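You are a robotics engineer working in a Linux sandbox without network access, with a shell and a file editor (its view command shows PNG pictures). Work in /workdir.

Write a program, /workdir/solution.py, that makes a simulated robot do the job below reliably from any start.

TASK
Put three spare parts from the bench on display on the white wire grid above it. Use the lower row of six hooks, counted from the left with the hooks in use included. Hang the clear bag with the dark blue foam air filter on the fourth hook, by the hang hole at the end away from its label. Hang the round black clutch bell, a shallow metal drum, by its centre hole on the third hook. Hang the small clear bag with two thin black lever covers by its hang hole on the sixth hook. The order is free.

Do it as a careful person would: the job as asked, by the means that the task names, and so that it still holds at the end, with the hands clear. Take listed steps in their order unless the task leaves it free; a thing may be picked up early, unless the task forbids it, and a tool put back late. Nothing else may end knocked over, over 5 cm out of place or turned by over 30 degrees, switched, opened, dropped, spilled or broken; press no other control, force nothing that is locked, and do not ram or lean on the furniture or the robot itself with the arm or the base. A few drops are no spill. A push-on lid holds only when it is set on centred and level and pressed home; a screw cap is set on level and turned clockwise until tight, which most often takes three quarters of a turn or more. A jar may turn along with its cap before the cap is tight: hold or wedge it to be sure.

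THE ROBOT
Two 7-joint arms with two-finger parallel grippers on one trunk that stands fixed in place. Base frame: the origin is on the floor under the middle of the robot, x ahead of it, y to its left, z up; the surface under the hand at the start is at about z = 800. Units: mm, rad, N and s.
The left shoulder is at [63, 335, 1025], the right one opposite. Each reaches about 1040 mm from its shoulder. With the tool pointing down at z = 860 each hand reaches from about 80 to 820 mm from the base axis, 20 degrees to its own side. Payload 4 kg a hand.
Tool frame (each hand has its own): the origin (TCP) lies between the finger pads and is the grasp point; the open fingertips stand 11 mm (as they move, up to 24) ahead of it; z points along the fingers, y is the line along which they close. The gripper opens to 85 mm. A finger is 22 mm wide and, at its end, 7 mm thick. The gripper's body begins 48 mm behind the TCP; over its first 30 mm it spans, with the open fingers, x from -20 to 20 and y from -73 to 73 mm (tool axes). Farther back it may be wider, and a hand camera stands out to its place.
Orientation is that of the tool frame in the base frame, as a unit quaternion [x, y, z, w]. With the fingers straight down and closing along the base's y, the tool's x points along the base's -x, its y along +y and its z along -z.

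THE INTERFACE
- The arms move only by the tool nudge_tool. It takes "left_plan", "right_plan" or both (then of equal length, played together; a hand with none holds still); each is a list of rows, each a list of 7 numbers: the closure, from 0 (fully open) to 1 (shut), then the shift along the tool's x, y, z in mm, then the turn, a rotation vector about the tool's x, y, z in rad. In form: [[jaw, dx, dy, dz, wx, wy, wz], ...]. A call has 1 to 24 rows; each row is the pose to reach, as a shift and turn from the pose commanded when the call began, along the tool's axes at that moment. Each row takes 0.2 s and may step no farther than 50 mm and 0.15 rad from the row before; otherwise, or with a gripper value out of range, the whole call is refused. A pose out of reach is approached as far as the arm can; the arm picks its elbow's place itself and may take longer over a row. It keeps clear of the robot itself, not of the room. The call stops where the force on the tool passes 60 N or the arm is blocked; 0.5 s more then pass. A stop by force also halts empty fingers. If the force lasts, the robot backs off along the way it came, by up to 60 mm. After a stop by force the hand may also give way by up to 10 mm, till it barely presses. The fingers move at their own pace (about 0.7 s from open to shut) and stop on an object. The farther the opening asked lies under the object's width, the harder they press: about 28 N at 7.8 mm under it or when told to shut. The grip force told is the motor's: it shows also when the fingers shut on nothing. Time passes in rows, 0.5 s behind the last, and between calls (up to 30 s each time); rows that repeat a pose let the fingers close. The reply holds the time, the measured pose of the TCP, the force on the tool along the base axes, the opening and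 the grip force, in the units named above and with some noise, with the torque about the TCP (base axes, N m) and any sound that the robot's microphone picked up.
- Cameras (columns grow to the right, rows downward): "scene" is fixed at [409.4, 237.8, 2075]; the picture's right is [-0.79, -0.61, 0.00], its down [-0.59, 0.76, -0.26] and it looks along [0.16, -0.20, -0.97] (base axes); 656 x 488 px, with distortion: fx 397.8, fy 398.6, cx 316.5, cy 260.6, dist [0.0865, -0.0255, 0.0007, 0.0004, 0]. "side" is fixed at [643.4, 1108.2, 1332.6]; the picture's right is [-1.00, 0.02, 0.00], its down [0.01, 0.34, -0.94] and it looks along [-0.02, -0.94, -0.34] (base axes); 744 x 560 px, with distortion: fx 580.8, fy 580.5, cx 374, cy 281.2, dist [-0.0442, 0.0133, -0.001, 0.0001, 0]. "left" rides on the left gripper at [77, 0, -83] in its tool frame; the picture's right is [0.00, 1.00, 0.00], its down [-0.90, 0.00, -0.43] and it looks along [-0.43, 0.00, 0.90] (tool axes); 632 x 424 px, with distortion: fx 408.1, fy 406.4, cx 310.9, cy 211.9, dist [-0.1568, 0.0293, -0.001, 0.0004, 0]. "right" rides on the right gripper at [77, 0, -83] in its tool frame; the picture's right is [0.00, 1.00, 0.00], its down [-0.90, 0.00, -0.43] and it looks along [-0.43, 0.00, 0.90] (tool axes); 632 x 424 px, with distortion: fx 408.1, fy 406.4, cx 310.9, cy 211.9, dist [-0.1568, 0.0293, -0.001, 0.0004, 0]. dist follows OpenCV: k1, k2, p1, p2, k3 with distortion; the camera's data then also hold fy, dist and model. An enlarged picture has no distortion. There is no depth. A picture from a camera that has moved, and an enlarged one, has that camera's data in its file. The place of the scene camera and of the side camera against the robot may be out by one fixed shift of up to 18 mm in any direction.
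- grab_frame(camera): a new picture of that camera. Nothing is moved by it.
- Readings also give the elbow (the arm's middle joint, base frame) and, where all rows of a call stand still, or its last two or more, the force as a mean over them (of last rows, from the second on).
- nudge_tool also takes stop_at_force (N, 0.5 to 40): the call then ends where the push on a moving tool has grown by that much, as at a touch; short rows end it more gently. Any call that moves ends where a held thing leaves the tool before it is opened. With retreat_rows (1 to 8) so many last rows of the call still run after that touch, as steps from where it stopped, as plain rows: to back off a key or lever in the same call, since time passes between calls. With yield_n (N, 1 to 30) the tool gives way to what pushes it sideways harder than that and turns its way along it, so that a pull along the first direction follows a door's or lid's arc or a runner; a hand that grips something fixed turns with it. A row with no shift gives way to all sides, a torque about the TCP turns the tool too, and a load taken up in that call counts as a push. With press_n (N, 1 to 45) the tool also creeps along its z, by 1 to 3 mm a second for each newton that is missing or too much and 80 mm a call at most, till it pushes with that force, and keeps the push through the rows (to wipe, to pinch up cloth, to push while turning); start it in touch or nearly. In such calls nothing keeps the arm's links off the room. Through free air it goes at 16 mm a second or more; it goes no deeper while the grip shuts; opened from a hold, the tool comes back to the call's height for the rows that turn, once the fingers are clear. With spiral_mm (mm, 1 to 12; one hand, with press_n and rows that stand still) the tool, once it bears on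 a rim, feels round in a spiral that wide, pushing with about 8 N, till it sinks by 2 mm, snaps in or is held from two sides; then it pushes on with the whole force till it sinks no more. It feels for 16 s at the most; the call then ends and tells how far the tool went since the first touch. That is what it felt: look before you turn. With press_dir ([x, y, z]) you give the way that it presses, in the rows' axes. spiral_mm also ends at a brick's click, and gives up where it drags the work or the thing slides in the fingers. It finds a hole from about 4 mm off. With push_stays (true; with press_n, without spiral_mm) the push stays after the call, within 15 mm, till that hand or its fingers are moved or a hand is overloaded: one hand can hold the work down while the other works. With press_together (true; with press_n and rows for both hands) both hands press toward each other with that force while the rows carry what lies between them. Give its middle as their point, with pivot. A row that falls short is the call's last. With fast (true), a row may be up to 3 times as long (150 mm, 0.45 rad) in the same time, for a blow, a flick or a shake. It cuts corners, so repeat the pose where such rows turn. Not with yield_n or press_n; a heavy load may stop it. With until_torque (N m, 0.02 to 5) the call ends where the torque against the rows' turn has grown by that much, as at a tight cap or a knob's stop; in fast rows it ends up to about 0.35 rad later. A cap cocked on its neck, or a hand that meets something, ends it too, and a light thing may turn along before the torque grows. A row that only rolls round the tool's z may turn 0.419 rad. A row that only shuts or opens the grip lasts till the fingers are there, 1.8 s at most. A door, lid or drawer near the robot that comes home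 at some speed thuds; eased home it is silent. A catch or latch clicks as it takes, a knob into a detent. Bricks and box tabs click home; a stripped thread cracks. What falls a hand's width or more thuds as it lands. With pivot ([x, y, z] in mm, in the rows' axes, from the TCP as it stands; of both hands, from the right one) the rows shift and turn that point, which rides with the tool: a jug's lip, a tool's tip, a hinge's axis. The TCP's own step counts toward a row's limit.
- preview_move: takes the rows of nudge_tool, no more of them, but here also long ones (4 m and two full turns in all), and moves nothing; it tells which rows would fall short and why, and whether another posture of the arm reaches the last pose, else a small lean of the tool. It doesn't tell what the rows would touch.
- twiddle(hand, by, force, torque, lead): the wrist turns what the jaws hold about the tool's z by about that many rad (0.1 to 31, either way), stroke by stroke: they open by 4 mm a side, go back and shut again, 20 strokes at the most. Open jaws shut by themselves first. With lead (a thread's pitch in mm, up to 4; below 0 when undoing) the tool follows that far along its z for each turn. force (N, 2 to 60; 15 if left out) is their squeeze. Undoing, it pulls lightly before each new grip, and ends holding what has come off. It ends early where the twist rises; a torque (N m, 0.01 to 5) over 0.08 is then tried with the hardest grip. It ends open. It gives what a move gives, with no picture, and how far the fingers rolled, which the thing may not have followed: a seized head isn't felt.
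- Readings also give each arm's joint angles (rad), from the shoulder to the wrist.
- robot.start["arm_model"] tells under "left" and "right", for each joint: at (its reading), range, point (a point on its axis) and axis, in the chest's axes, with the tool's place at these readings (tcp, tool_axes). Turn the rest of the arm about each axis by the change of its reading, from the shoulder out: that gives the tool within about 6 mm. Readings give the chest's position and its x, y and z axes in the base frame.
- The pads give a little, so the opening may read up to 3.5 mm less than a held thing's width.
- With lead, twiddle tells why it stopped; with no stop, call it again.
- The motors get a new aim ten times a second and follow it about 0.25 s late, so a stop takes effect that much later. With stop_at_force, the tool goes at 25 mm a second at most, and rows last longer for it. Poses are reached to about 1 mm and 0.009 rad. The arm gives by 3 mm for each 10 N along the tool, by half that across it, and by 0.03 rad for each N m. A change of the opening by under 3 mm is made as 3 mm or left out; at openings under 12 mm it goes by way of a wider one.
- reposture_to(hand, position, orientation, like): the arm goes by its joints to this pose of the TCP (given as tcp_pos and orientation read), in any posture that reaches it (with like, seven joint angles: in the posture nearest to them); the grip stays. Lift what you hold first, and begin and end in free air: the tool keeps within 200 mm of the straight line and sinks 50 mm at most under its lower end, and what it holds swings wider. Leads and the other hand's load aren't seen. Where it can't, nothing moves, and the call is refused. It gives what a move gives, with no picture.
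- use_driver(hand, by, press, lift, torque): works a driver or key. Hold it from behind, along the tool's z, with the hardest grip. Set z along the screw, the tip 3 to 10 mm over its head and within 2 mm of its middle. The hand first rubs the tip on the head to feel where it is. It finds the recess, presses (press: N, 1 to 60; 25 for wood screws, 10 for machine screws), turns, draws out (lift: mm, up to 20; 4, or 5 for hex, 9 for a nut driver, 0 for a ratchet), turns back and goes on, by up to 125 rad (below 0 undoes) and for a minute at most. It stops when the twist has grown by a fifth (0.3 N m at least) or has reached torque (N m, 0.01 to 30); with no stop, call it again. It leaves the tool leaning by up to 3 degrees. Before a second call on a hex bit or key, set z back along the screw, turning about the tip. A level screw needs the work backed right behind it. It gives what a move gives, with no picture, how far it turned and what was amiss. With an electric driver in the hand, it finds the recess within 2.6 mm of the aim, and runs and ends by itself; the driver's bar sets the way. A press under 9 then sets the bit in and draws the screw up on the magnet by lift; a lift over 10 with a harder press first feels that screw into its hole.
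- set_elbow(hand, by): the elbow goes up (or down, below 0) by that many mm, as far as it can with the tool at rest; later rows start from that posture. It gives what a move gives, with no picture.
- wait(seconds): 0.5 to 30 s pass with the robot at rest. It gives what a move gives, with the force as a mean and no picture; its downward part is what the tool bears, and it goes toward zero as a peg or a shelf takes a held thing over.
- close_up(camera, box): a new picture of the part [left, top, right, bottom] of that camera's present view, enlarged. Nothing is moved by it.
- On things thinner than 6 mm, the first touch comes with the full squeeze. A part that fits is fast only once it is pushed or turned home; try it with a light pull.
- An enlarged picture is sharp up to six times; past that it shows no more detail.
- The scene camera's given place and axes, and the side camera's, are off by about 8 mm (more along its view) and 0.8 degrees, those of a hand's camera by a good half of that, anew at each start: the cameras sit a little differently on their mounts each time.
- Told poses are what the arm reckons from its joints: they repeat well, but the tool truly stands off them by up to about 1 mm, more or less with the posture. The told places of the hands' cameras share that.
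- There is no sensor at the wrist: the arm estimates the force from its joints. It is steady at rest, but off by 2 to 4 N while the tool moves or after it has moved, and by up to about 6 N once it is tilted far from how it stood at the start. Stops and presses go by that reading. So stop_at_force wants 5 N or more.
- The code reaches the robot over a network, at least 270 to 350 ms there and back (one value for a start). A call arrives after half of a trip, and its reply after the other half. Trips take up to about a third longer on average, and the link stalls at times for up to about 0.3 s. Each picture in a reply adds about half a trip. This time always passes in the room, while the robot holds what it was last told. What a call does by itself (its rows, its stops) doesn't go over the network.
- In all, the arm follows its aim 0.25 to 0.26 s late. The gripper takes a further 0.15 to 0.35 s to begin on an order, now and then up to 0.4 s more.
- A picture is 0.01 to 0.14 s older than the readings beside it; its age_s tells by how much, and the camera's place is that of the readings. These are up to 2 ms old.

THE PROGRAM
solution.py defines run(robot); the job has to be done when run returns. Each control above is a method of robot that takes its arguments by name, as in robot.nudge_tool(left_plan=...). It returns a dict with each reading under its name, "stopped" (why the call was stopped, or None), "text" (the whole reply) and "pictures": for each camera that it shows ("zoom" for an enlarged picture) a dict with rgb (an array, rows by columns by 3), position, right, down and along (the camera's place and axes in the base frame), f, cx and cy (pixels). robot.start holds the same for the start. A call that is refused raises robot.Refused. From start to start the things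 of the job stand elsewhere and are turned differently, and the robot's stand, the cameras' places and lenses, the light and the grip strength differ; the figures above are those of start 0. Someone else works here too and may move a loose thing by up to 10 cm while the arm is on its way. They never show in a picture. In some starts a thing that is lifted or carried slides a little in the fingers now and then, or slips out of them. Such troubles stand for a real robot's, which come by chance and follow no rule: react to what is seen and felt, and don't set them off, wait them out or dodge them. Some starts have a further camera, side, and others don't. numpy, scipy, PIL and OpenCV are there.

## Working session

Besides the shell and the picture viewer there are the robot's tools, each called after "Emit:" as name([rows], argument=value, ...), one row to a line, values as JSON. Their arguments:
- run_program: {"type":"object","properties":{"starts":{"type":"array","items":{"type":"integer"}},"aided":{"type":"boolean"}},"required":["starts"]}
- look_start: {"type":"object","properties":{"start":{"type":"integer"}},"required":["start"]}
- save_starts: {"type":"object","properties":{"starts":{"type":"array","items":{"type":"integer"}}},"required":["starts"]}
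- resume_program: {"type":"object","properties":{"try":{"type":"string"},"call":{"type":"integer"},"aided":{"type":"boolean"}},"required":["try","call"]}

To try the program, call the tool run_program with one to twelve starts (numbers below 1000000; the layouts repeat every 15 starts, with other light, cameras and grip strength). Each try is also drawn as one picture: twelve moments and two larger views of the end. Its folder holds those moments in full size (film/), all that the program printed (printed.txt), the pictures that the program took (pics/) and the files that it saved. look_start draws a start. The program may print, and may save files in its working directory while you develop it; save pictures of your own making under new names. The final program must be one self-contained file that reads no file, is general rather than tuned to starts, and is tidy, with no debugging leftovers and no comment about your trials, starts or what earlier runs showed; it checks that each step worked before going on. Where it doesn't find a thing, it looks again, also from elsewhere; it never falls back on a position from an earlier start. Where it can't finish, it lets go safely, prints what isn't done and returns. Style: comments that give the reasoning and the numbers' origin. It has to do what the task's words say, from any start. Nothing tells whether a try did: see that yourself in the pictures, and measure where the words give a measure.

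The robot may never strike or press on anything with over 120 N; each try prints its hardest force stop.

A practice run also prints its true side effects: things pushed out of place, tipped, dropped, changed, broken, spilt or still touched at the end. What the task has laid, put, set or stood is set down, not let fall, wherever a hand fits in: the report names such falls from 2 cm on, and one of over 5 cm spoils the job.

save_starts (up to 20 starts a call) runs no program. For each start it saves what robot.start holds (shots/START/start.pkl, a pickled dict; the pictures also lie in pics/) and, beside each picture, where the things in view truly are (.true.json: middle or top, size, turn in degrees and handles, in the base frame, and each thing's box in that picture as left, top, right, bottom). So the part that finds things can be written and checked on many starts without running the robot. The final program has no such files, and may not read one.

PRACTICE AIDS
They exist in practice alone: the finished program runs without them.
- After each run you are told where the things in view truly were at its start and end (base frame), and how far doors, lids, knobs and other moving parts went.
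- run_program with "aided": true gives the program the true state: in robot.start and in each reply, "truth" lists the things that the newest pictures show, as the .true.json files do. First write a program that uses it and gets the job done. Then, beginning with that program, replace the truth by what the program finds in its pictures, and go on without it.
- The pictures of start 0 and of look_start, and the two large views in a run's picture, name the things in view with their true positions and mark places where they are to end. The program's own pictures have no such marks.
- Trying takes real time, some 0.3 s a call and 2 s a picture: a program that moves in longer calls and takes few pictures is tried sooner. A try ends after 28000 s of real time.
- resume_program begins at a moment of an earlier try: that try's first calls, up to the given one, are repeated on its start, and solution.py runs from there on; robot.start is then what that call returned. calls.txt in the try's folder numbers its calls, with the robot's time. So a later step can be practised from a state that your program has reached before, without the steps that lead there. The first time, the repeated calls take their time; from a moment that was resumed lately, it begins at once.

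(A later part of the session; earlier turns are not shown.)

```bash
cd /workdir && python3 dev/stats.py '022_*' | cut -c1-420; echo; for s in 112 121; do echo == $s; awk '/Covers_measure/{f=1} f' runs/022_start$s/log.txt | grep -v "pic v\|^ *fit " | awk '/= hover_over/{f=1} f' | head -32 | cut -c1-200; done
```

```text
start3 F h0.97 s0.89 q0.0 F6 [-27.5 17.7][-27.8 14. ][-30.1 16.7] 0.4/12 slid moved REFUSED | B h0.98 s0.98 q0.41 F6 [ 4.4 16.3] 1.2/21  | C h0.87,0.9 s0.61 q0.67 F5 [-0.2 23.2][-3.7 28.4][-5.5 29. ][-8.1 29.6][-9.3 29.9][-5.4 28.5][-6.9 29. ][-5.5 28.5][-7.3 29.1][-5.2 28.3][-5.5 30.8] unclear DROP[505. 102. 961.] slid slid slid slid slid slid slid slid slid slid moved moved moved slid moved slid moved slid moved sl
start27 F h0.91 s0.85 q0.02 F4 [-28.1 13.6] 0.5/12  | B h0.95 s0.88 q0.03 F6 [ 4.1 23.2][ 3.4 15.7][-1.1 19. ] 1.5/21 moved slid | C h0.87 s0.89 q0.78 F3 [-0.6 23.5][-7.7 24.2] 0.4/12 
start105 F h0.93 s0.89 q0.04 F3 [-28.5 13.9] 0.7/12 REFUSED | B h0.96 s0.99 q0.47 F5 [ 4.3 16.2][-3.2 19.3] 0.9/21  | C h0.91 s0.89 q0.3 F4 [-0.6 23.7][-5.2 25.9] 2.9/13 REFUSED
start112 F h0.96 s0.93 q0.05 F3 [-27.7 18.1][-27.9 13.9][-29.4 18.1] 0.5/12 slid REFUSED | B h0.97 s0.99 q0.48 F6 [ 4.4 16.4][-0.9 17.9] 1.1/20  | C h0.95,0.87,0.91 s0.75 q0.4 F7 [-0.8 23.4][-6.1 28.1] DROP[ 871. -226. 1090.] REFUSED
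start117 F h0.95 s0.9 q0.12 F3 [-27.7 13.8] 0.4/11  | B h0.89 s0.94 q0.17 F5 [ 4.1 16.2] 1.6/20  | C h0.88 s0.89 q0.78 F3 [-0.2 23.6] 0.6/11 
start118 F h0.95 s0.88 q0.62 F4 [-28.4 14. ] 0.2/12  | B h0.97 s0.92 q0.44 F4 [ 4.1 17.1] 1.8/21  | C h0.92 s0.89 q0.65 F6 [-0.7 23.5] 0.5/13 
start119 F h0.94 s0.84 q0.65 F4 [-27.9 13.8] 1.1/11  | B h0.98 s0.99 q0.4 F6 [ 4.6 15.9] 2.0/21  | C h0.89 s0.9 q0.79 F4 [ 0.1 23.7] 1.1/12 REFUSED
start120 F h0.9 s0.9 q0.64 F7 [-27.8 20.6][-27.7 13.8][-27.6 16.8][-31.7 17.7] 0.6/12 slid | B h0.97 s0.98 q0.47 F7 [ 4.8 16.2] 1.8/21  | C h0.79 s0.87 q0.59 F6 [-0.1 23.6][-0.2 26.7] 0.6/12 
start121 F h0.9 s0.87 q0.05 F5 [-28.  13.8][-30.7 14.5] 2.2/12 DROP[565. 265. 977.] REFUSED | B h0.84 s1 q0.43 F6 [ 4.1 16.3] 0.9/21  | C h0.91,0.92 s0.74 q0.7 F4 [-0.5 23.6] DROP[ 744. -73. 1108.]
start122 F h0.97 s0.88 q0.23 F4 [-27.9 13.7] 0.2/12 DROP[653. 360. 896.] | B h0.97 s0.97 q0.27 F4 [ 4.5 16.1] 1.8/20  | C h0.92 s0.87 q0.79 F2 [ 0.4 23.5][ 0.2 26.4] 0.4/12 
start123 F h0.89 s0.85 q0.04 F5 [-27.8 14. ][-27.7 15.5] 0.8/10 moved REFUSED | B h0.97 s1 q0.4 F6 [ 4.1 15.9][ 2.6 20.2] 1.6/21 DROP[302. 364. 896.] | C h0.87 s0.73 q0.51 F7 [-0.7 24.5] 0.3/11 
start124 F h0.86 s0.89 q0.62 F3 [-28.4 13.9] 0.5/11 moved | B h0.93 s0.88 q0.37 F7 [ 4.4 25.6][ 3.8 15.4][-1.6 19.8][-6.4 19. ] 1.8/20 slid | C h0.84 s0.92 q0.64 F7 [-0.5 23.5] 0.3/11 

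== 112
 = hover_over [350.9 -64.2 809.1][ 0.3 -1.3 37.4]  cpu 0.6
  . r t 329.7 [350.9 -64.2 862.3] e [-0.   0.2  0. ] F [0.0, 0.8, 2.3] w 52.4 q 0.66 0.45 -0.11 1.95 0.07 0.74 -0.15  
  = still_there [351.2 -64.1 808.5][-0.3 -0.4 37.4]  cpu 0.1
  . r t 331.5 [351.2 -64.1 851.9] e [-0.2  0.1 -0.5] F [0.2, -1.2, 0.3] w 51.9 q 0.66 0.47 -0.11 1.96 0.07 0.71 -0.16  
  . r t 333.6 [351.2 -64.1 815.9] e [ 0.2  0.2 13.5] F [-0.3, 0.6, 1.3] w 52.4 q 0.66 0.52 -0.10 1.98 0.08 0.64 -0.17 stopped in row 5 (right hand): the force on the tool changed by as much as  
  = still_there [351.2 -64.2 808.4][-0.1 -0.1 37.3]  cpu 0.1
  . r t 335.3 [351.4 -63.9 830.7] e [ 0.1  0.  -0.5] F [-1.6, -0.3, 0.0] w 52.4 q 0.66 0.52 -0.10 1.98 0.08 0.65 -0.17  
  . r t 337.5 [351.4 -63.9 830.7] e [-0.3  0.8  1. ] F [-2.5, -2.7, 2.0] w 40.0 q 0.66 0.52 -0.10 1.98 0.08 0.65 -0.16  
  . r t 339.2 [351.4 -63.9 905.7] e [-0.7 -0.1  0.4] F [-1.3, 0.4, 0.2] w 40.0 q 0.64 0.38 -0.12 1.89 0.06 0.87 -0.14  
  = see_in_hand [-0.8  0.  23.4] hole [59.8 -0.1 23.6] turn [0.2 0.2 0.1] 
 = pick [-0.8  0.  23.4][-179.8    0.2   -0.3]  cpu 0.4
  . r t 341.7 [351.4 -63.9 990. ] e [-0.7  0.   0.6] F [-0.5, -0.1, 0.8] w 40.0 q 0.63 0.27 -0.13 1.74 0.04 1.14 -0.12  
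  . r t 350.2 [ 751.1 -227.  1151.8] e [ 0.1 -0.3 -0.4] F [-3.9, 2.4, -3.6] w 40.0 q -0.50 0.87 -1.27 1.93 -0.48 -1.18 1.10  
  = see_in_hand [-6.1  0.  28.1] hole [54.4 -0.  29.6] turn [-0.   1.4  0. ] 
   . r t 352.6 [ 851.  -227.  1093.2] e [ 0.  -0.5  0. ] F [-3.3, 1.0, -4.3] w 40.0 q -0.40 1.03 -1.16 1.61 -0.49 -0.98 1.22  
   . r t 354.1 [ 870.6 -227.  1089.7] e [0.5 0.7 0.4] F [-4.4, 1.5, -5.2] w 28.4 q -0.37 1.06 -1.15 1.54 -0.49 -0.94 1.25 stopped in row 2 (right hand): the held thing left the tool; the commanded  ['
    EXC see_in_hand Trouble('it was not in the fingers')
   EXC thread Trouble('it was not in the fingers')
  EXC hang Trouble('it was not in the fingers')
 . r t 356.4 [ 841.4 -226.3 1094.5] e [-0.4 -0.4  0. ] F [-2.9, -0.1, -4.4] w 0.0 q -0.40 1.01 -1.16 1.65 -0.50 -1.00 1.20  
 . r t 357.6 [ 841.4 -226.3 1094.5] e [-0.2 -0.3  0.1] F [-2.8, -0.1, -4.4] w 0.0 q -0.40 1.01 -1.16 1.65 -0.50 -1.00 1.20  
  . r t 359.2 [ 781.8 -227.  1134.3] e [ 0.2 -0.4 -0.2] F [-4.0, 2.2, -3.7] w 0.0 q -0.47 0.78 -1.24 1.67 -1.01 -0.88 1.46  
  . r t 361.6 [ 781.8 -227.  1134.3] e [-0.1 -0.1 -0. ] F [-4.5, 2.1, -2.7] w 84.8 q -0.47 0.78 -1.24 1.67 -1.01 -0.88 1.46  
  . r t 363.6 [ 735.7 -227.  1183. ] e [-0.6 -0.2 -0. ] F [-3.7, 0.6, -3.4] w 84.8 q -0.57 0.63 -1.33 1.73 -1.17 -0.87 1.51  
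  . r t 364.8 [ 735.7 -227.  1183. ] e [-0.3  0.  -0.2] F [-3.7, 1.8, -3.8] w 84.8 q -0.56 0.64 -1.33 1.73 -1.17 -0.87 1.52  
 = hangs False  cpu 0.4
 . r t 367.1 [ 751.1 -227.  1151.8] e [-0.7  0.5  1.4] F [-3.9, 1.7, -3.9] w 84.8 q -0.47 0.80 -1.18 1.93 -0.49 -1.14 1.01  
  . r t 368.8 [ 751.1 -227.  1151.8] e [-0.4 -0.1  0.3] F [-4.1, 0.3, -2.9] w 51.9 q -0.47 0.80 -1.18 1.93 -0.49 -1.14 1.01  
  . r t 370.6 [ 751.1 -227.  1151.8] e [-0.4  0.   0.3] F [-4.2, 0.5, -3.0] w 85.3 q -0.47 0.80 -1.18 1.93 -0.49 -1.14 1.01  
 = let_go None  cpu 0.0
  . r t 372.0 [ 760.5 -228.  1150.2] e [-0.2  0.   0.4] F [-4.5, 1.1, -4.0] w 85.3 q -0.49 0.88 -1.25 1.90 -0.48 -1.17 1.10  
  . r t 374.2 [ 814.3 -148.  1110. ] e [-0.  -0.6  0.2] F [-2.4, 2.8, -4.0] w 85.3 q -0.24 0.97 -1.18 1.63 -0.64 -1.12 1.26  
== 121
 = hover_over [425.7  16.6 808.3][-0.1 -1.1 -6.2]  cpu 0.8
  . r t 325.7 [425.7  16.6 861.5] e [ 0.1  0.4 -0.3] F [-0.1, 0.5, 0.1] w 52.5 q 0.74 0.65 -0.02 1.57 0.01 0.93 -0.87  
  = still_there [425.6  17.3 807.5][-0.4 -0.3 -6.1]  cpu 0.1
  . r t 327.4 [425.6  17.3 850.9] e [-0.   0.2 -0. ] F [1.0, 2.3, 1.3] w 52.5 q 0.75 0.66 -0.02 1.58 0.01 0.90 -0.87  
  . r t 329.5 [425.6  17.3 814.9] e [ 0.5  0.  14. ] F [0.8, 1.8, 1.8] w 52.5 q 0.75 0.70 -0.02 1.60 0.01 0.84 -0.87 stopped in row 5 (right hand): the force on the tool changed by as much as  
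  = still_there [425.5  17.4 807.7][-0.3  0.1 -6.1]  cpu 0.1
  . r t 331.2 [426.1  17.3 830.2] e [ 0.  -0.1 -0.2] F [0.3, 1.0, -0.1] w 52.5 q 0.75 0.69 -0.02 1.60 0.01 0.84 -0.87  
  . r t 333.5 [426.1  17.3 830.2] e [-0.5  0.3  0.8] F [0.5, 1.5, 3.9] w 40.0 q 0.75 0.69 -0.02 1.60 0.01 0.85 -0.87  
  . r t 335.2 [426.1  17.3 905.2] e [-0.1  0.2  0.8] F [-0.4, 2.1, -1.3] w 40.0 q 0.75 0.59 -0.02 1.51 0.01 1.04 -0.87  
  = see_in_hand [-0.5 -0.  23.6] hole [60.1  0.1 23.7] turn [-0.   0.1 -0.1] 
 = pick [-0.5 -0.  23.6][180.    0.2   0.1]  cpu 0.4
  . r t 337.8 [426.1  17.3 990. ] e [-0.8  0.  -0.5] F [1.0, 1.2, -1.0] w 40.0 q 0.75 0.51 -0.02 1.37 0.01 1.27 -0.87  
  . r t 345.5 [ 750.3 -225.5 1151.7] e [ -6.2 152.5 -44. ] F [-0.1, -2.1, 2.5] w 0.0 q -0.22 0.71 -0.95 1.80 -0.55 -0.70 0.95 stopped (right hand): the held thing left the tool; the commanded pose is 
  EXC hang Trouble('it did not get to the grid')
  . r t 346.7 [ 744.1  -73.  1107.7] e [-0.7  2.5  0.3] F [-1.1, -1.8, 2.6] w 0.0 q -0.22 0.71 -0.95 1.80 -0.55 -0.70 0.94  
  . r t 348.8 [ 744.1  -73.  1107.7] e [-0.7  2.5  0.2] F [-0.8, -1.8, 2.5] w 52.5 q -0.22 0.71 -0.95 1.80 -0.55 -0.70 0.94  
  . r t 350.7 [ 744.1  -73.  1107.7] e [-0.6  2.5  0.2] F [-0.7, -1.9, 2.5] w 85.3 q -0.22 0.71 -0.95 1.80 -0.55 -0.70 0.94  
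 = let_go None  cpu 0.0
  . r t 357.7 [ 560.   -99.3 1130. ] e [0.1 0.2 0. ] F [0.2, 0.6, 0.8] w 85.3 q 0.52 0.40 0.03 1.11 0.11 1.40 -0.50  
  . r t 360.4 [ 683.7  -99.3 1130. ] e [-0.1 -0.5 -0.7] F [0.2, 0.8, 1.5] w 85.3 q 0.49 0.77 0.36 0.49 -0.19 1.66 -0.30  
  = spot [ 782.1 -178.7  813.6][ -0.1   0.3 -90.2]  cpu 1.2
 = search [ 782.1 -178.7  813.6][ -0.1   0.3 -90.2]  cpu 1.2
  . r t 367.8 [ 708.  -194.9  990. ] e [ 0.1 -0.4 -0.2] F [-0.1, 0.2, -0.4] w 85.3 q 0.25 0.98 0.22 0.46 -0.18 1.71 -1.73  
  = spot [ 781.6 -178.   813.2][ -0.8  -0.4 -90.4]  cpu 0.9
 = hover_over [ 781.6 -178.   813.2][ -0.8  -0.4 -90.4]  cpu 1.0
  . r t 372.3 [ 781.6 -178.   866.4] e [-25.6  -5.4  39.7] F [0.3, 1.5, 1.4] w 52.5 q 0.21 1.29 0.26 0.04 -0.26 1.81 -1.78 it fell short 
  EXC pick Trouble('the hand did not get to it')
  . r t 373.6 [ 756.  -183.4  906.1] e [ 0.1 -0.1  0.1] F [0.4, 1.6, 1.5] w 52.5 q 0.21 1.29 0.26 0.04 -0.26 1.81 -1.78  
  . r t 375.3 [ 709.4 -193.6  990. ] e [-0.3 -0.5  0.7] F [-0.1, 2.7, 0.6] w 52.5 q 0.26 0.98 0.28 0.46 -0.23 1.71 -1.72  
  . r t 377.2 [ 709.4 -193.6  990. ] e [-0.  -0.5  0.4] F [0.3, 2.0, -0.3] w 85.3 q 0.26 0.98 0.28 0.46 -0.23 1.71 -1.72  
 = let_go None  cpu 0.0
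  . r t 382.8 [ 715.6 -193.4 1130. ] e [ 0.2 -0.  -0.3] F [0.7, -1.0, 1.4] w 85.3 q 0.30 0.77 0.30 0.47 -0.18 1.65 -0.16  
```

```bash
cd /workdir && awk '/Covers_measure/{f=1} f' runs/022_start3/log.txt | grep  "= see_in\|= spot \[\|EXC\|left the tool\|stopped in\|= still\|fit Covers.*share" | awk '/fit Covers/{last=$0; next} /EXC see_in/{print last} {print}' | head -60 | cut -c1-175
```

```text
  = spot [383.   51.9 807.9][ 5.5 -0.   8.7]  cpu 0.7
  = spot [383.3  54.7 808.5][ 0.1 -1.4  9. ]  cpu 0.5
  = still_there [383.1  55.1 808. ][-0.1 -0.5  9.1]  cpu 0.1
  . r t 390.2 [383.1  55.1 815.4] e [ 0.7 -0.1 14. ] F [1.6, -0.5, 0.8] w 52.4 q 0.85 0.69 -0.03 1.61 0.02 0.84 -0.73 stopped in row 5 (right hand): the force on the tool chan
  = still_there [382.7  55.2 807.7][-0.  -0.1  9.1]  cpu 0.1
   fit Covers [382.8  55.  882.8][0.8 1.5 8.9] share 0.72 moved [0.2 0.  1.1][ 0.7  1.4 -0.1]
   EXC see_in_hand Trouble('it was not seen clearly in the hand')
  EXC pick Trouble('it was not seen clearly in the hand')
  . r t 403.0 [383.3  54.7 815. ] e [-0.3  0.5 16.7] F [2.1, 1.3, 0.7] w 40.0 q 0.85 0.69 -0.03 1.61 0.02 0.84 -0.73 stopped in row 12 (right hand): the force on the tool chan
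  = spot [383.   54.8 808.4][-0.2 -1.1  9.1]  cpu 0.6
  = spot [382.8  55.1 807.8][ 0.3 -1.3  9.1]  cpu 0.5
  = still_there [382.5  55.3 807.4][-0.2 -0.4  9.1]  cpu 0.1
  . r t 420.8 [382.5  55.3 814.8] e [ 0.3  0.6 14.5] F [0.8, -0.2, 2.0] w 52.0 q 0.87 0.69 0.00 1.61 -0.00 0.84 -0.72 stopped in row 4 (right hand): the force on the tool chan
  = still_there [382.   55.5 807.3][-0.3 -0.2  9.1]  cpu 0.1
  = see_in_hand [-0.2 -0.  23.2] hole [60.3  0.1 24.4] turn [ 1.4  1.1 -0.2] 
  . r t 432.4 [ 750.4 -274.1 1153.2] e [-245.   376.5 -191.9] F [0.4, 0.3, -0.2] w 9.2 q 0.86 0.58 0.03 1.41 0.19 0.83 -0.55 stopped (right hand): the held thing left the tool
  EXC hang Trouble('it did not get to the grid')
  = spot [495.5  82.4 818. ][  0.7 -11.3   3.5]  cpu 0.9
  = spot [496.2  82.6 824.2][  0.8 -15.6   3.7]  cpu 0.6
  = still_there [496.3  82.9 823.6][  0.8 -15.7   3.7]  cpu 0.1
  . r t 452.2 [496.3  82.9 831. ] e [-0.1  0.6 17.1] F [1.2, 0.5, 2.6] w 52.0 q 0.93 0.88 0.37 1.18 -0.31 1.13 -0.49 stopped in row 5 (right hand): the force on the tool chang
  = still_there [493.1  82.9 822.1][  0.1 -17.2   3.5]  cpu 0.1
  = see_in_hand [-3.7 -0.1 28.4] hole [54.3  0.  10.8] turn [ -0.3 -16.9  -0.1] 
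  EXC pick Trouble('it slid toward the fingertips')
  . r t 468.0 [496.2  82.6 830.9] e [-0.2 -0.4 19.1] F [1.4, 0.2, 1.7] w 40.0 q 0.93 0.87 0.36 1.19 -0.30 1.13 -0.50 stopped in row 19 (right hand): the force on the tool chan
  = spot [495.6  81.7 818.3][ 0.9 -5.9  3.9]  cpu 0.8
  = spot [496.4  81.9 824.3][  1.2 -13.5   3.8]  cpu 0.5
  = still_there [496.4  82.2 823.8][  0.9 -14.8   3.7]  cpu 0.1
  . r t 485.6 [496.4  82.2 831.2] e [ 0.3  0.2 16.7] F [1.1, 1.1, 4.2] w 52.4 q 0.92 0.87 0.35 1.19 -0.29 1.13 -0.51 stopped in row 5 (right hand): the force on the tool chang
  = still_there [496.5  82.9 823.8][ -0.9 -15.4   3.5]  cpu 0.1
  = see_in_hand [-4.6 -0.  28.6] hole [53.5 -0.2 11.4] turn [ -0.2 -16.6   0.1] 
  EXC pick Trouble('it slid toward the fingertips')
  . r t 501.2 [496.4  81.9 830.9] e [-0.1 -0.  19.1] F [1.7, 0.0, 1.7] w 40.0 q 0.93 0.87 0.35 1.18 -0.29 1.13 -0.50 stopped in row 19 (right hand): the force on the tool chan
  = spot [497.   81.1 825.5][ 0.6 -5.3  3.9]  cpu 0.9
  = spot [497.1  81.4 825.3][  1.1 -11.3   3.9]  cpu 0.6
  = still_there [496.3  81.8 824.3][  0.3 -13.9   3.7]  cpu 0.1
  . r t 518.5 [496.3  81.8 831.7] e [ 0.1  0.2 15.9] F [0.9, 0.3, 2.4] w 52.4 q 0.92 0.87 0.34 1.18 -0.29 1.13 -0.50 stopped in row 5 (right hand): the force on the tool chang
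  = still_there [495.2  82.1 823.5][ -1.1 -15.1   3.6]  cpu 0.1
  = see_in_hand [-5.5 -0.  29. ] hole [52.6 -0.2 11.6] turn [ -0.3 -16.6   0.1] 
  EXC pick Trouble('it slid toward the fingertips')
  . r t 534.4 [497.1  81.4 830.9] e [-0.7 -0.3 18.9] F [1.4, 0.7, 0.9] w 40.0 q 0.92 0.87 0.34 1.18 -0.29 1.13 -0.50 stopped in row 19 (right hand): the force on the tool chan
  = spot [497.6  81.3 826.6][ 0.5 -4.4  4.2]  cpu 0.8
  = spot [497.4  81.7 824.6][  1.  -10.7   4.2]  cpu 0.6
  = still_there [496.8  81.9 824. ][  0.3 -14.    4. ]  cpu 0.1
  . r t 552.1 [496.8  81.9 831.4] e [-0.3 -0.4 16.1] F [1.9, -0.3, 2.1] w 52.4 q 0.92 0.87 0.34 1.19 -0.29 1.13 -0.50 stopped in row 4 (right hand): the force on the tool chan
  = still_there [495.9  82.1 823.3][ -0.7 -14.8   3.8]  cpu 0.1
  = see_in_hand [-6.1 -0.1 29.1] hole [52.  0. 12.] turn [ -0.3 -16.3  -0.1] 
  EXC pick Trouble('it slid toward the fingertips')
  . r t 567.6 [497.4  81.7 830.9] e [ 1.2  0.1 21.4] F [1.5, 0.5, 1.4] w 40.0 q 0.92 0.87 0.34 1.17 -0.29 1.15 -0.49 stopped in row 19 (right hand): the force on the tool chan
  = spot [497.5  80.6 828.3][ 0.6 -3.6  4.6]  cpu 0.9
  = spot [498.5  80.8 825.8][ 1.3 -9.5  4.4]  cpu 0.6
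  = still_there [496.6  80.8 823.9][  0.6 -13.5   4.4]  cpu 0.1
  . r t 584.9 [496.6  80.8 831.3] e [-0.1  0.1 16. ] F [0.9, 1.3, 2.3] w 52.4 q 0.92 0.87 0.34 1.19 -0.28 1.13 -0.49 stopped in row 4 (right hand): the force on the tool chang
  = still_there [495.   81.4 823.1][ -1.1 -14.9   4.2]  cpu 0.1
  = see_in_hand [-5.5 -0.  28.9] hole [52.7 -0.  11.9] turn [ -0.5 -16.3  -0.1] 
  EXC pick Trouble('it slid toward the fingertips')
  . r t 600.5 [498.5  80.8 830.9] e [ 0.9 -0.4 20.8] F [2.2, 0.1, 0.0] w 40.0 q 0.91 0.87 0.34 1.17 -0.28 1.15 -0.49 stopped in row 19 (right hand): the force on the tool chan
  = spot [499.   80.3 825.6][ 0.7 -5.5  4.7]  cpu 0.9
  = spot [498.8  80.5 825.7][  1.3 -11.6   4.6]  cpu 0.6
  = still_there [498.2  80.6 823.7][  0.5 -14.    4.4]  cpu 0.1
```

```bash
cd /workdir; ls; wc -l src/*.py; cat src/10_head.py src/20_view.py src/30_shapes.py
```

```text
dev
pics
runs
shots
solution.py
src
start0
   73 src/10_head.py
  156 src/20_view.py
  176 src/30_shapes.py
   85 src/40_hooks.py
  168 src/45_parts.py
  151 src/50_arm.py
  330 src/60_job.py
 1139 total
"""Hang three spare parts from the bench on the lower hooks of the wire grid.

Everything is seen with the hand cameras. Each is first calibrated against its
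own fingers. Parts and hooks are then found by fitting their known shapes to
the pictures, and a hole is led along the measured wire of its hook.

Units are mm and rad. A pose is a 4x4 matrix.
"""
import math

import cv2
import numpy as np
from scipy.ndimage import gaussian_filter1d, map_coordinates, maximum_filter
from scipy.optimize import least_squares
from scipy.spatial.transform import Rotation

DEG = math.pi / 180
X, Y, Z = np.eye(3)
inv = np.linalg.inv


class Trouble(Exception):
    """A step did not work out."""


# ------------------------------------------------------------------ geometry

def pose(position=(0, 0, 0), axes=np.eye(3)):
    matrix = np.eye(4)
    matrix[:3, :3], matrix[:3, 3] = axes, position
    return matrix


def turn(rotvec):
    return Rotation.from_rotvec(rotvec).as_matrix()


def rotvec_of(matrix):
    return Rotation.from_matrix(matrix[:3, :3]).as_rotvec()


def twist(six):
    """The pose for a shift and a rotation vector."""
    return pose(six[:3], turn(six[3:]))


def place(matrix, points):
    return np.asarray(points, float) @ matrix[:3, :3].T + matrix[:3, 3]


def unit(vectors):
    vectors = np.asarray(vectors, float)
    return vectors / np.linalg.norm(vectors, axis=-1, keepdims=True)


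def wrap(angle):
    return (angle + math.pi) % (2 * math.pi) - math.pi


def attitude(heading, pitch=0.0):
    """Tool axes: fingers down and the camera toward `heading`, then raised toward it by `pitch`."""
    return turn(Z * heading) @ turn(-Y * pitch) @ np.diag([1.0, -1.0, -1.0])


def heading_of(matrix):
    return math.atan2(matrix[1, 0], matrix[0, 0])


def gap(a, b):
    """Distance and angle between two poses."""
    return np.linalg.norm(a[:3, 3] - b[:3, 3]), np.linalg.norm(rotvec_of(inv(a) @ b))


# ------------------------------------------------------------------ pictures

def told_pose(picture):
    axes = np.column_stack([picture[key] for key in ("right", "down", "along")])
    return pose(picture["position"], Rotation.from_matrix(axes).as_matrix())


class View:
    """A picture with its lens, the pose of its camera and that of the fingers in it."""

    def __init__(self, picture, camera, tool=np.eye(4), opening=85.0):
        self.picture, self.camera, self.tool, self.opening = picture, camera, tool, opening
        self.rgb = np.asarray(picture["rgb"], np.float32)
        self.grey = self.rgb.mean(axis=2)
        # Red and green alone set the blue foam off best, and serve for the rest as well.
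        self.warm = self.rgb[..., :2].mean(axis=2)
        self.focal = np.array([picture["f"], picture.get("fy", picture["f"])])
        self.middle = np.array([picture["cx"], picture["cy"]])
        self.dist = np.array(picture.get("dist", np.zeros(5)), float)
        self.size = np.array(self.grey.shape[::-1])

    @property
    def eye(self):
        return self.camera[:3, 3]

    def scale_at(self, point):
        """Pixels to the mm."""
        return self.focal[0] / np.linalg.norm(point - self.eye)

    def project(self, points):
        local = (np.asarray(points, float) - self.eye) @ self.camera[:3, :3]
        depth = np.maximum(local[..., 2], 1e-3)
        # The lens formula folds back far outside the picture, hence the clip.
        x, y = (np.clip(local[..., k] / depth, -1.5, 1.5) for k in (0, 1))
        k1, k2, p1, p2, k3 = self.dist
        r2 = x * x + y * y
        gain = 1 + r2 * (k1 + r2 * (k2 + r2 * k3))
        bent = (x * gain + 2 * p1 * x * y + p2 * (r2 + 2 * x * x),
                y * gain + 2 * p2 * x * y + p1 * (r2 + 2 * y * y))
        return np.stack(bent, axis=-1) * self.focal + self.middle

    def inside(self, pixels, margin=3):
        return ((pixels >= margin) & (pixels <= self.size - 1 - margin)).all(axis=-1)

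    def flatten(self, image, plane, xs, ys):
        """An image of this view laid onto a plane's x (rows) and y (columns), and where it is covered."""
        grid = np.stack(np.meshgrid(xs, ys, [0.0], indexing="ij"), axis=-1)[:, :, 0]
        pixels = self.project(place(plane, grid)).astype(np.float32)
        flat = cv2.remap(image, pixels, None, cv2.INTER_LINEAR, borderMode=cv2.BORDER_REPLICATE)
        return flat, self.inside(pixels)


def sample(image, pixels):
    return map_coordinates(image, [pixels[..., 1], pixels[..., 0]], order=1, mode="nearest")


class Outline:
    """Points on the lines of a shape, each with the line's direction and its brighter side."""

    def __init__(self, points, along, bright):
        self.points, self.along, self.bright = (np.asarray(a, float) for a in (points, along, bright))

    @classmethod
    def line(cls, start, end, bright, count):
        return cls(np.linspace(start, end, count), [unit(np.subtract(end, start))] * count,
                   [bright] * count)

    @classmethod
    def join(cls, parts):
        return cls(*(np.vstack([getattr(part, key) for part in parts])
                     for key in ("points", "along", "bright")))

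    def only(self, keep):
        return Outline(self.points[keep], self.along[keep], self.bright[keep])

    def mirrored(self):
        flip = np.array([1, -1, 1])
        return Outline.join([self, Outline(self.points * flip, self.along * flip, self.bright * flip)])

    def seen(self, view, where):
        """Pixels, with the directions along the line and across it, for the shape at `where`."""
        pixels = view.project(place(where, self.points))
        along = unit(view.project(place(where, self.points + 0.1 * self.along)) - pixels + 1e-12)
        across = along[:, ::-1] * [1, -1]
        side = view.project(place(where, self.points + 0.1 * self.bright)) - pixels
        return pixels, along, across * np.where((side * across).sum(axis=1) < 0, -1, 1)[:, None]


def profiles(image, pixels, along, across, offsets, spread=1.5):
    """Brightness across a line at each of its points, averaged a little along it."""
    spots = (pixels[:, None, None] + offsets[None, :, None, None] * across[:, None, None]
             + np.linspace(-spread, spread, 4)[None, None, :, None] * along[:, None, None])
    return sample(image, spots).mean(axis=2)


def peaks(response, offsets):
    """Place of each row's greatest value, between the samples."""
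    rows = np.arange(len(response))
    best = response[:, 1:-1].argmax(axis=1) + 1
    before, top, after = (response[rows, best + k] for k in (-1, 0, 1))
    shift = np.clip(0.5 * (before - after) / np.minimum(before - 2 * top + after, -1e-9), -1, 1)
    return offsets[best] + shift * (offsets[1] - offsets[0])


def find_steps(image, pixels, along, across, reach, either_way=False, fade=0.0):
    """Offset of the sharpest step from dark to bright within `reach` pixels.

    A step at the end of that reach counts less by the share `fade`.
    """
    offsets = np.arange(-reach - 3, reach + 3.01, 0.25)
    slope = gaussian_filter1d(profiles(image, pixels, along, across, offsets), 3.5, axis=1, order=1)
    if either_way:
        slope = np.maximum(slope, -0.6 * slope)
    slope *= 1 - fade * np.abs(offsets) / reach
    return peaks(slope[:, 12:-12], offsets[12:-12])


# One open finger in the tool frame, measured in close pictures: the end and the far edge
# of its pad, its tip, the three borders of its light grey side and the back of its body.
FINGERS = Outline.join([
    Outline.line((-6, 42.5, 11), (6, 42.5, 11), -Y, 12),
    Outline.line((-10.75, 42.45, -22), (-10.75, 42.5, 4), -Y, 20),
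    Outline.line((9.5, 43.5, 9.76), (9.5, 48.5, 9.76), X, 6),
    Outline.line((11, 49.1, -24), (11, 49.1, -2), -Y, 16),
    Outline.line((11, 44.0, -24), (11, 44.0, 6), Y, 16),
    Outline.line((11, 45, -26.35), (11, 48.5, -26.35), Z, 5),
    Outline.line((7.5, 55.5, -23), (7.5, 55.5, -15), Y, 8),
]).mirrored()


def calibrate(picture, told_mount):
    """The camera's true pose on the tool, from the open fingers; also the share of their edges met."""
    view = View(picture, told_mount)
    pixels, _, across = FINGERS.seen(view, np.eye(4))
    shade = cv2.GaussianBlur(np.log(view.grey + 15), (0, 0), 1.2)
    # The camera sits within some 12 mm sideways and 24 mm along its view of the told place.
    shifts = np.stack(np.meshgrid(*[np.arange(-12, 12.1, 0.75)] * 2, np.arange(-24, 25, 2.0)), -1)
    shifts = shifts.reshape(-1, 3)
    spots = view.project(FINGERS.points[::2] - (shifts @ told_mount[:3, :3].T)[:, None])
    contrast = sample(shade, spots + 2.5 * across[::2]) - sample(shade, spots - 2.5 * across[::2])
    offset = np.r_[shifts[np.clip(contrast, -0.5, 0.5).mean(axis=1).argmax()], 0, 0, 0]
    for reach in (5, 3, 2):
        view.camera = told_mount @ twist(offset)
        pixels, along, across = FINGERS.seen(view, np.eye(4))
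        found = pixels + across * find_steps(view.grey, pixels, along, across, reach)[:, None]

        def misfit(six):
            view.camera = told_mount @ twist(six)
            error = ((view.project(FINGERS.points) - found) * across).sum(axis=1)
            return np.r_[error / 0.25, six / [8, 8, 12, 0.01, 0.01, 0.01]]

        fit = least_squares(misfit, offset, loss="cauchy", x_scale=[1, 1, 1, 0.01, 0.01, 0.01])
        offset = fit.x
    return told_mount @ twist(offset), np.mean(np.abs(fit.fun[:-6]) < 2.5)


# ------------------------------------------------------------------ fitting the parts

def silhouette(corners, eye, spacing=2.0):
    """The outline of a convex solid as it is seen from `eye`."""
    centre = corners.mean(axis=0)
    ahead = unit(centre - eye)
    right = unit(np.cross(ahead, np.eye(3)[np.abs(ahead).argmin()]))
    local = (corners - eye) @ np.column_stack([right, np.cross(ahead, right), ahead])
    flat = (1000 * local[:, :2] / local[:, 2:]).astype(np.float32)
    ring = corners[cv2.convexHull(flat, returnPoints=False).ravel()]
    sides = np.roll(ring, -1, axis=0) - ring
    lengths = np.linalg.norm(sides, axis=1)
    ends = np.cumsum(lengths)
    marks = np.arange(spacing / 2, ends[-1], spacing)
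    k = np.searchsorted(ends, marks)
    along = sides[k] / lengths[k, None]
    points = ring[k] + along * (marks - ends[k] + lengths[k])[:, None]
    outward = unit(np.cross(along, points - eye))
    return Outline(points, along, outward * np.sign(((points - centre) * outward).sum(axis=1))[:, None])


def joint_outline(solids, eye, spacing=2.0):
    """The outline of several convex solids, without the lines where they overlap."""
    outlines, kept = [silhouette(solid, eye, spacing) for solid in solids], []
    for outline in outlines:
        hidden = np.zeros(len(outline.points), bool)
        for other in outlines:
            if other is not outline:
                beyond = ((outline.points[:, None] - other.points) * other.bright).sum(axis=2)
                hidden |= (beyond < -0.03).all(axis=1)
        kept.append(outline.only(~hidden))
    return Outline.join(kept)


def circle(count):
    angles = np.linspace(0, 2 * math.pi, count, endpoint=False)
    return np.cos(angles), np.sin(angles)


def ball(centre, radius, count=600):
    """Points spread evenly over a sphere, along a golden-angle spiral."""
    k = np.arange(count) + 0.5
    z = 1 - 2 * k / count
    around = np.sqrt(1 - z * z)
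    return centre + radius * np.column_stack([around * np.cos(2.399963 * k), around * np.sin(2.399963 * k), z])


def rounded_box(middle, half_sizes, radius):
    corner = ball(0, radius)
    return middle + corner + np.sign(corner) * (np.array(half_sizes) - radius)


def rod(y, sections):
    """A solid of revolution along x, from (x, radius) pairs."""
    cos, sin = circle(48)
    return np.vstack([np.column_stack([np.full(48, x), y + r * cos, r * sin]) for x, r in sections])


def behind_fingers(view, points):
    """Which points the fingers may hide: each is taken as a box a little larger than it is."""
    to_tool = inv(view.tool)
    eye, points = place(to_tool, view.eye), place(to_tool, points)
    # The fingers lie within 150 mm of the camera.
    rays = unit(points - eye) * np.minimum(np.linalg.norm(points - eye, axis=1), 150)[:, None]
    path = eye + np.linspace(0.3, 0.99, 60)[:, None, None] * rays
    out = np.abs(path[..., 1]) - view.opening / 2
    tip = fingertip(view.opening)
    pad = (np.abs(path[..., 0]) < 12.5) & (out > -1.0) & (out < 15) & (path[..., 2] < tip + 1)
    link = (np.abs(path[..., 0]) < 21) & (out > -1.0) & (path[..., 2] < tip - 33)
    return (pad | link).any(axis=0)


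def fingertip(opening):
    """How far the tips stand ahead of the TCP: they swing forward from 11 to 24 mm as they shut."""
    return 24 - 13 * (opening / 85) ** 2.5


class Shape:
    """Something of known form that is darker than what lies round it."""

    solids = []
    tolerance = 0.8         # how far its true outline may lie from the model's
    either_way = False      # whether its borders may be the brighter side, too

    def outline(self, eye):
        return joint_outline(self.solids, eye)

    def shade(self, view, blur):
        """The image for searching. The logarithm evens out shadows and exposure."""
        return cv2.GaussianBlur(np.log(view.warm + 25), (0, 0), blur)

    def sharp(self, view):
        """The image for fitting. Plain brightness leaves a blurred edge in its place."""
        return view.warm

    def visible(self, view, where):
        outline = self.outline(place(inv(where), view.eye))
        points = place(where, outline.points)
        return outline.only(view.inside(view.project(points), 6) & ~behind_fingers(view, points))

    def best_shift(self, views, where, shifts, depth):
        """Of the given twists of `where`, the one with most contrast `depth` mm either side of the outline."""
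        # Among equals the smallest twist wins.
        score, turns = -1e-4 * np.linalg.norm(shifts * [1, 1, 1, 50, 50, 50], axis=1), turn(shifts[:, 3:])
        for view in views:
            outline = self.visible(view, where)
            outline = outline.only(slice(None, None, 1 + len(outline.points) // 70))
            shade = self.shade(view, max(0.4 * depth * view.scale_at(where[:3, 3]), 0.7))
            outer, inner = (
                sample(shade, view.project(place(where, np.einsum(
                    "kij,nj->kni", turns, outline.points + side * outline.bright) + shifts[:, None, :3])))
                for side in (depth, -depth))
            score += capped(outer - inner).sum(axis=1) / max(len(outline.points), 1)
        return where @ twist(shifts[score.argmax()])

    def fit(self, views, guess, spread, reaches=(8, 5, 3, 2)):
        """Pull the outline onto the edges in the views, looking `reaches` pixels far in turn.

        `spread` tells how far each of the six degrees of freedom may be from the guess.
        Returns the pose and how well it matches.
        """
        spread, offset = np.asarray(spread, float), np.zeros(6)
        for reach in reaches:
            where, matches = guess @ twist(offset), []
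            for view in views:
                outline = self.visible(view, where)
                if len(outline.points) < 20:
                    return guess, 0.0
                pixels, along, across = outline.seen(view, where)
                steps = find_steps(self.sharp(view), pixels, along, across, reach, self.either_way)
                matches.append((view, outline.points, pixels + across * steps[:, None], across))

            def misfit(six):
                moved = guess @ twist(six)
                return np.concatenate([((view.project(place(moved, points)) - found) * across).sum(axis=1)
                                       for view, points, found, across in matches])

            def cost(six):
                # Cauchy's loss for the edges, since creases and glints in the film give false ones.
                error = misfit(six) / (0.25 * reach)
                return np.r_[np.sign(error) * np.sqrt(np.log1p(error ** 2)), six / spread]

            offset = least_squares(cost, offset, x_scale=[1, 1, 1, 0.01, 0.01, 0.01], max_nfev=25).x
        where = guess @ twist(offset)
        return where, np.mean([self.match(view, where) for view in views])

    def match(self, view, where):
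        """The share of the outline that lies on an edge with the darker side inward.

        Ends count as much as sides, since the long sides still fit where a bag has moved lengthwise.
        """
        outline = self.visible(view, where)
        if len(outline.points) < 20:
            return 0.0
        pixels, along, across = outline.seen(view, where)
        near = max(1.2, self.tolerance * view.scale_at(where[:3, 3]))
        # Far steps fade, or a grid wire just behind the outline would take its place.
        steps = find_steps(self.sharp(view), pixels, along, across, round(3 * near), self.either_way, 0.6)
        shade, aside = self.shade(view, 0.6 * near), 2 * near * across
        met = (np.abs(steps) < near) & (sample(shade, pixels + aside) - sample(shade, pixels - aside) > 0.1)
        sides = np.rint(np.arctan2(outline.bright[:, 1], outline.bright[:, 0]) / (90 * DEG)) % 4
        return np.mean([met[sides == k].mean() for k in range(4) if (sides == k).sum() >= 5])


def capped(contrast):
    """With a cap, a whole faint outline counts for more than half of a strong one."""
    return np.clip(contrast, -0.3, 0.4)


def twists(**ranges):
    """All combinations of x, y, z, rx, ry and rz, each given as (lowest, highest, step)."""
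    limits = [ranges.get(name, (0, 0, 1)) for name in ("x", "y", "z", "rx", "ry", "rz")]
    axes = [np.arange(low, high + step / 2, step) for low, high, step in limits]
    return np.stack(np.meshgrid(*axes, indexing="ij"), axis=-1).reshape(-1, 6).astype(float)
```

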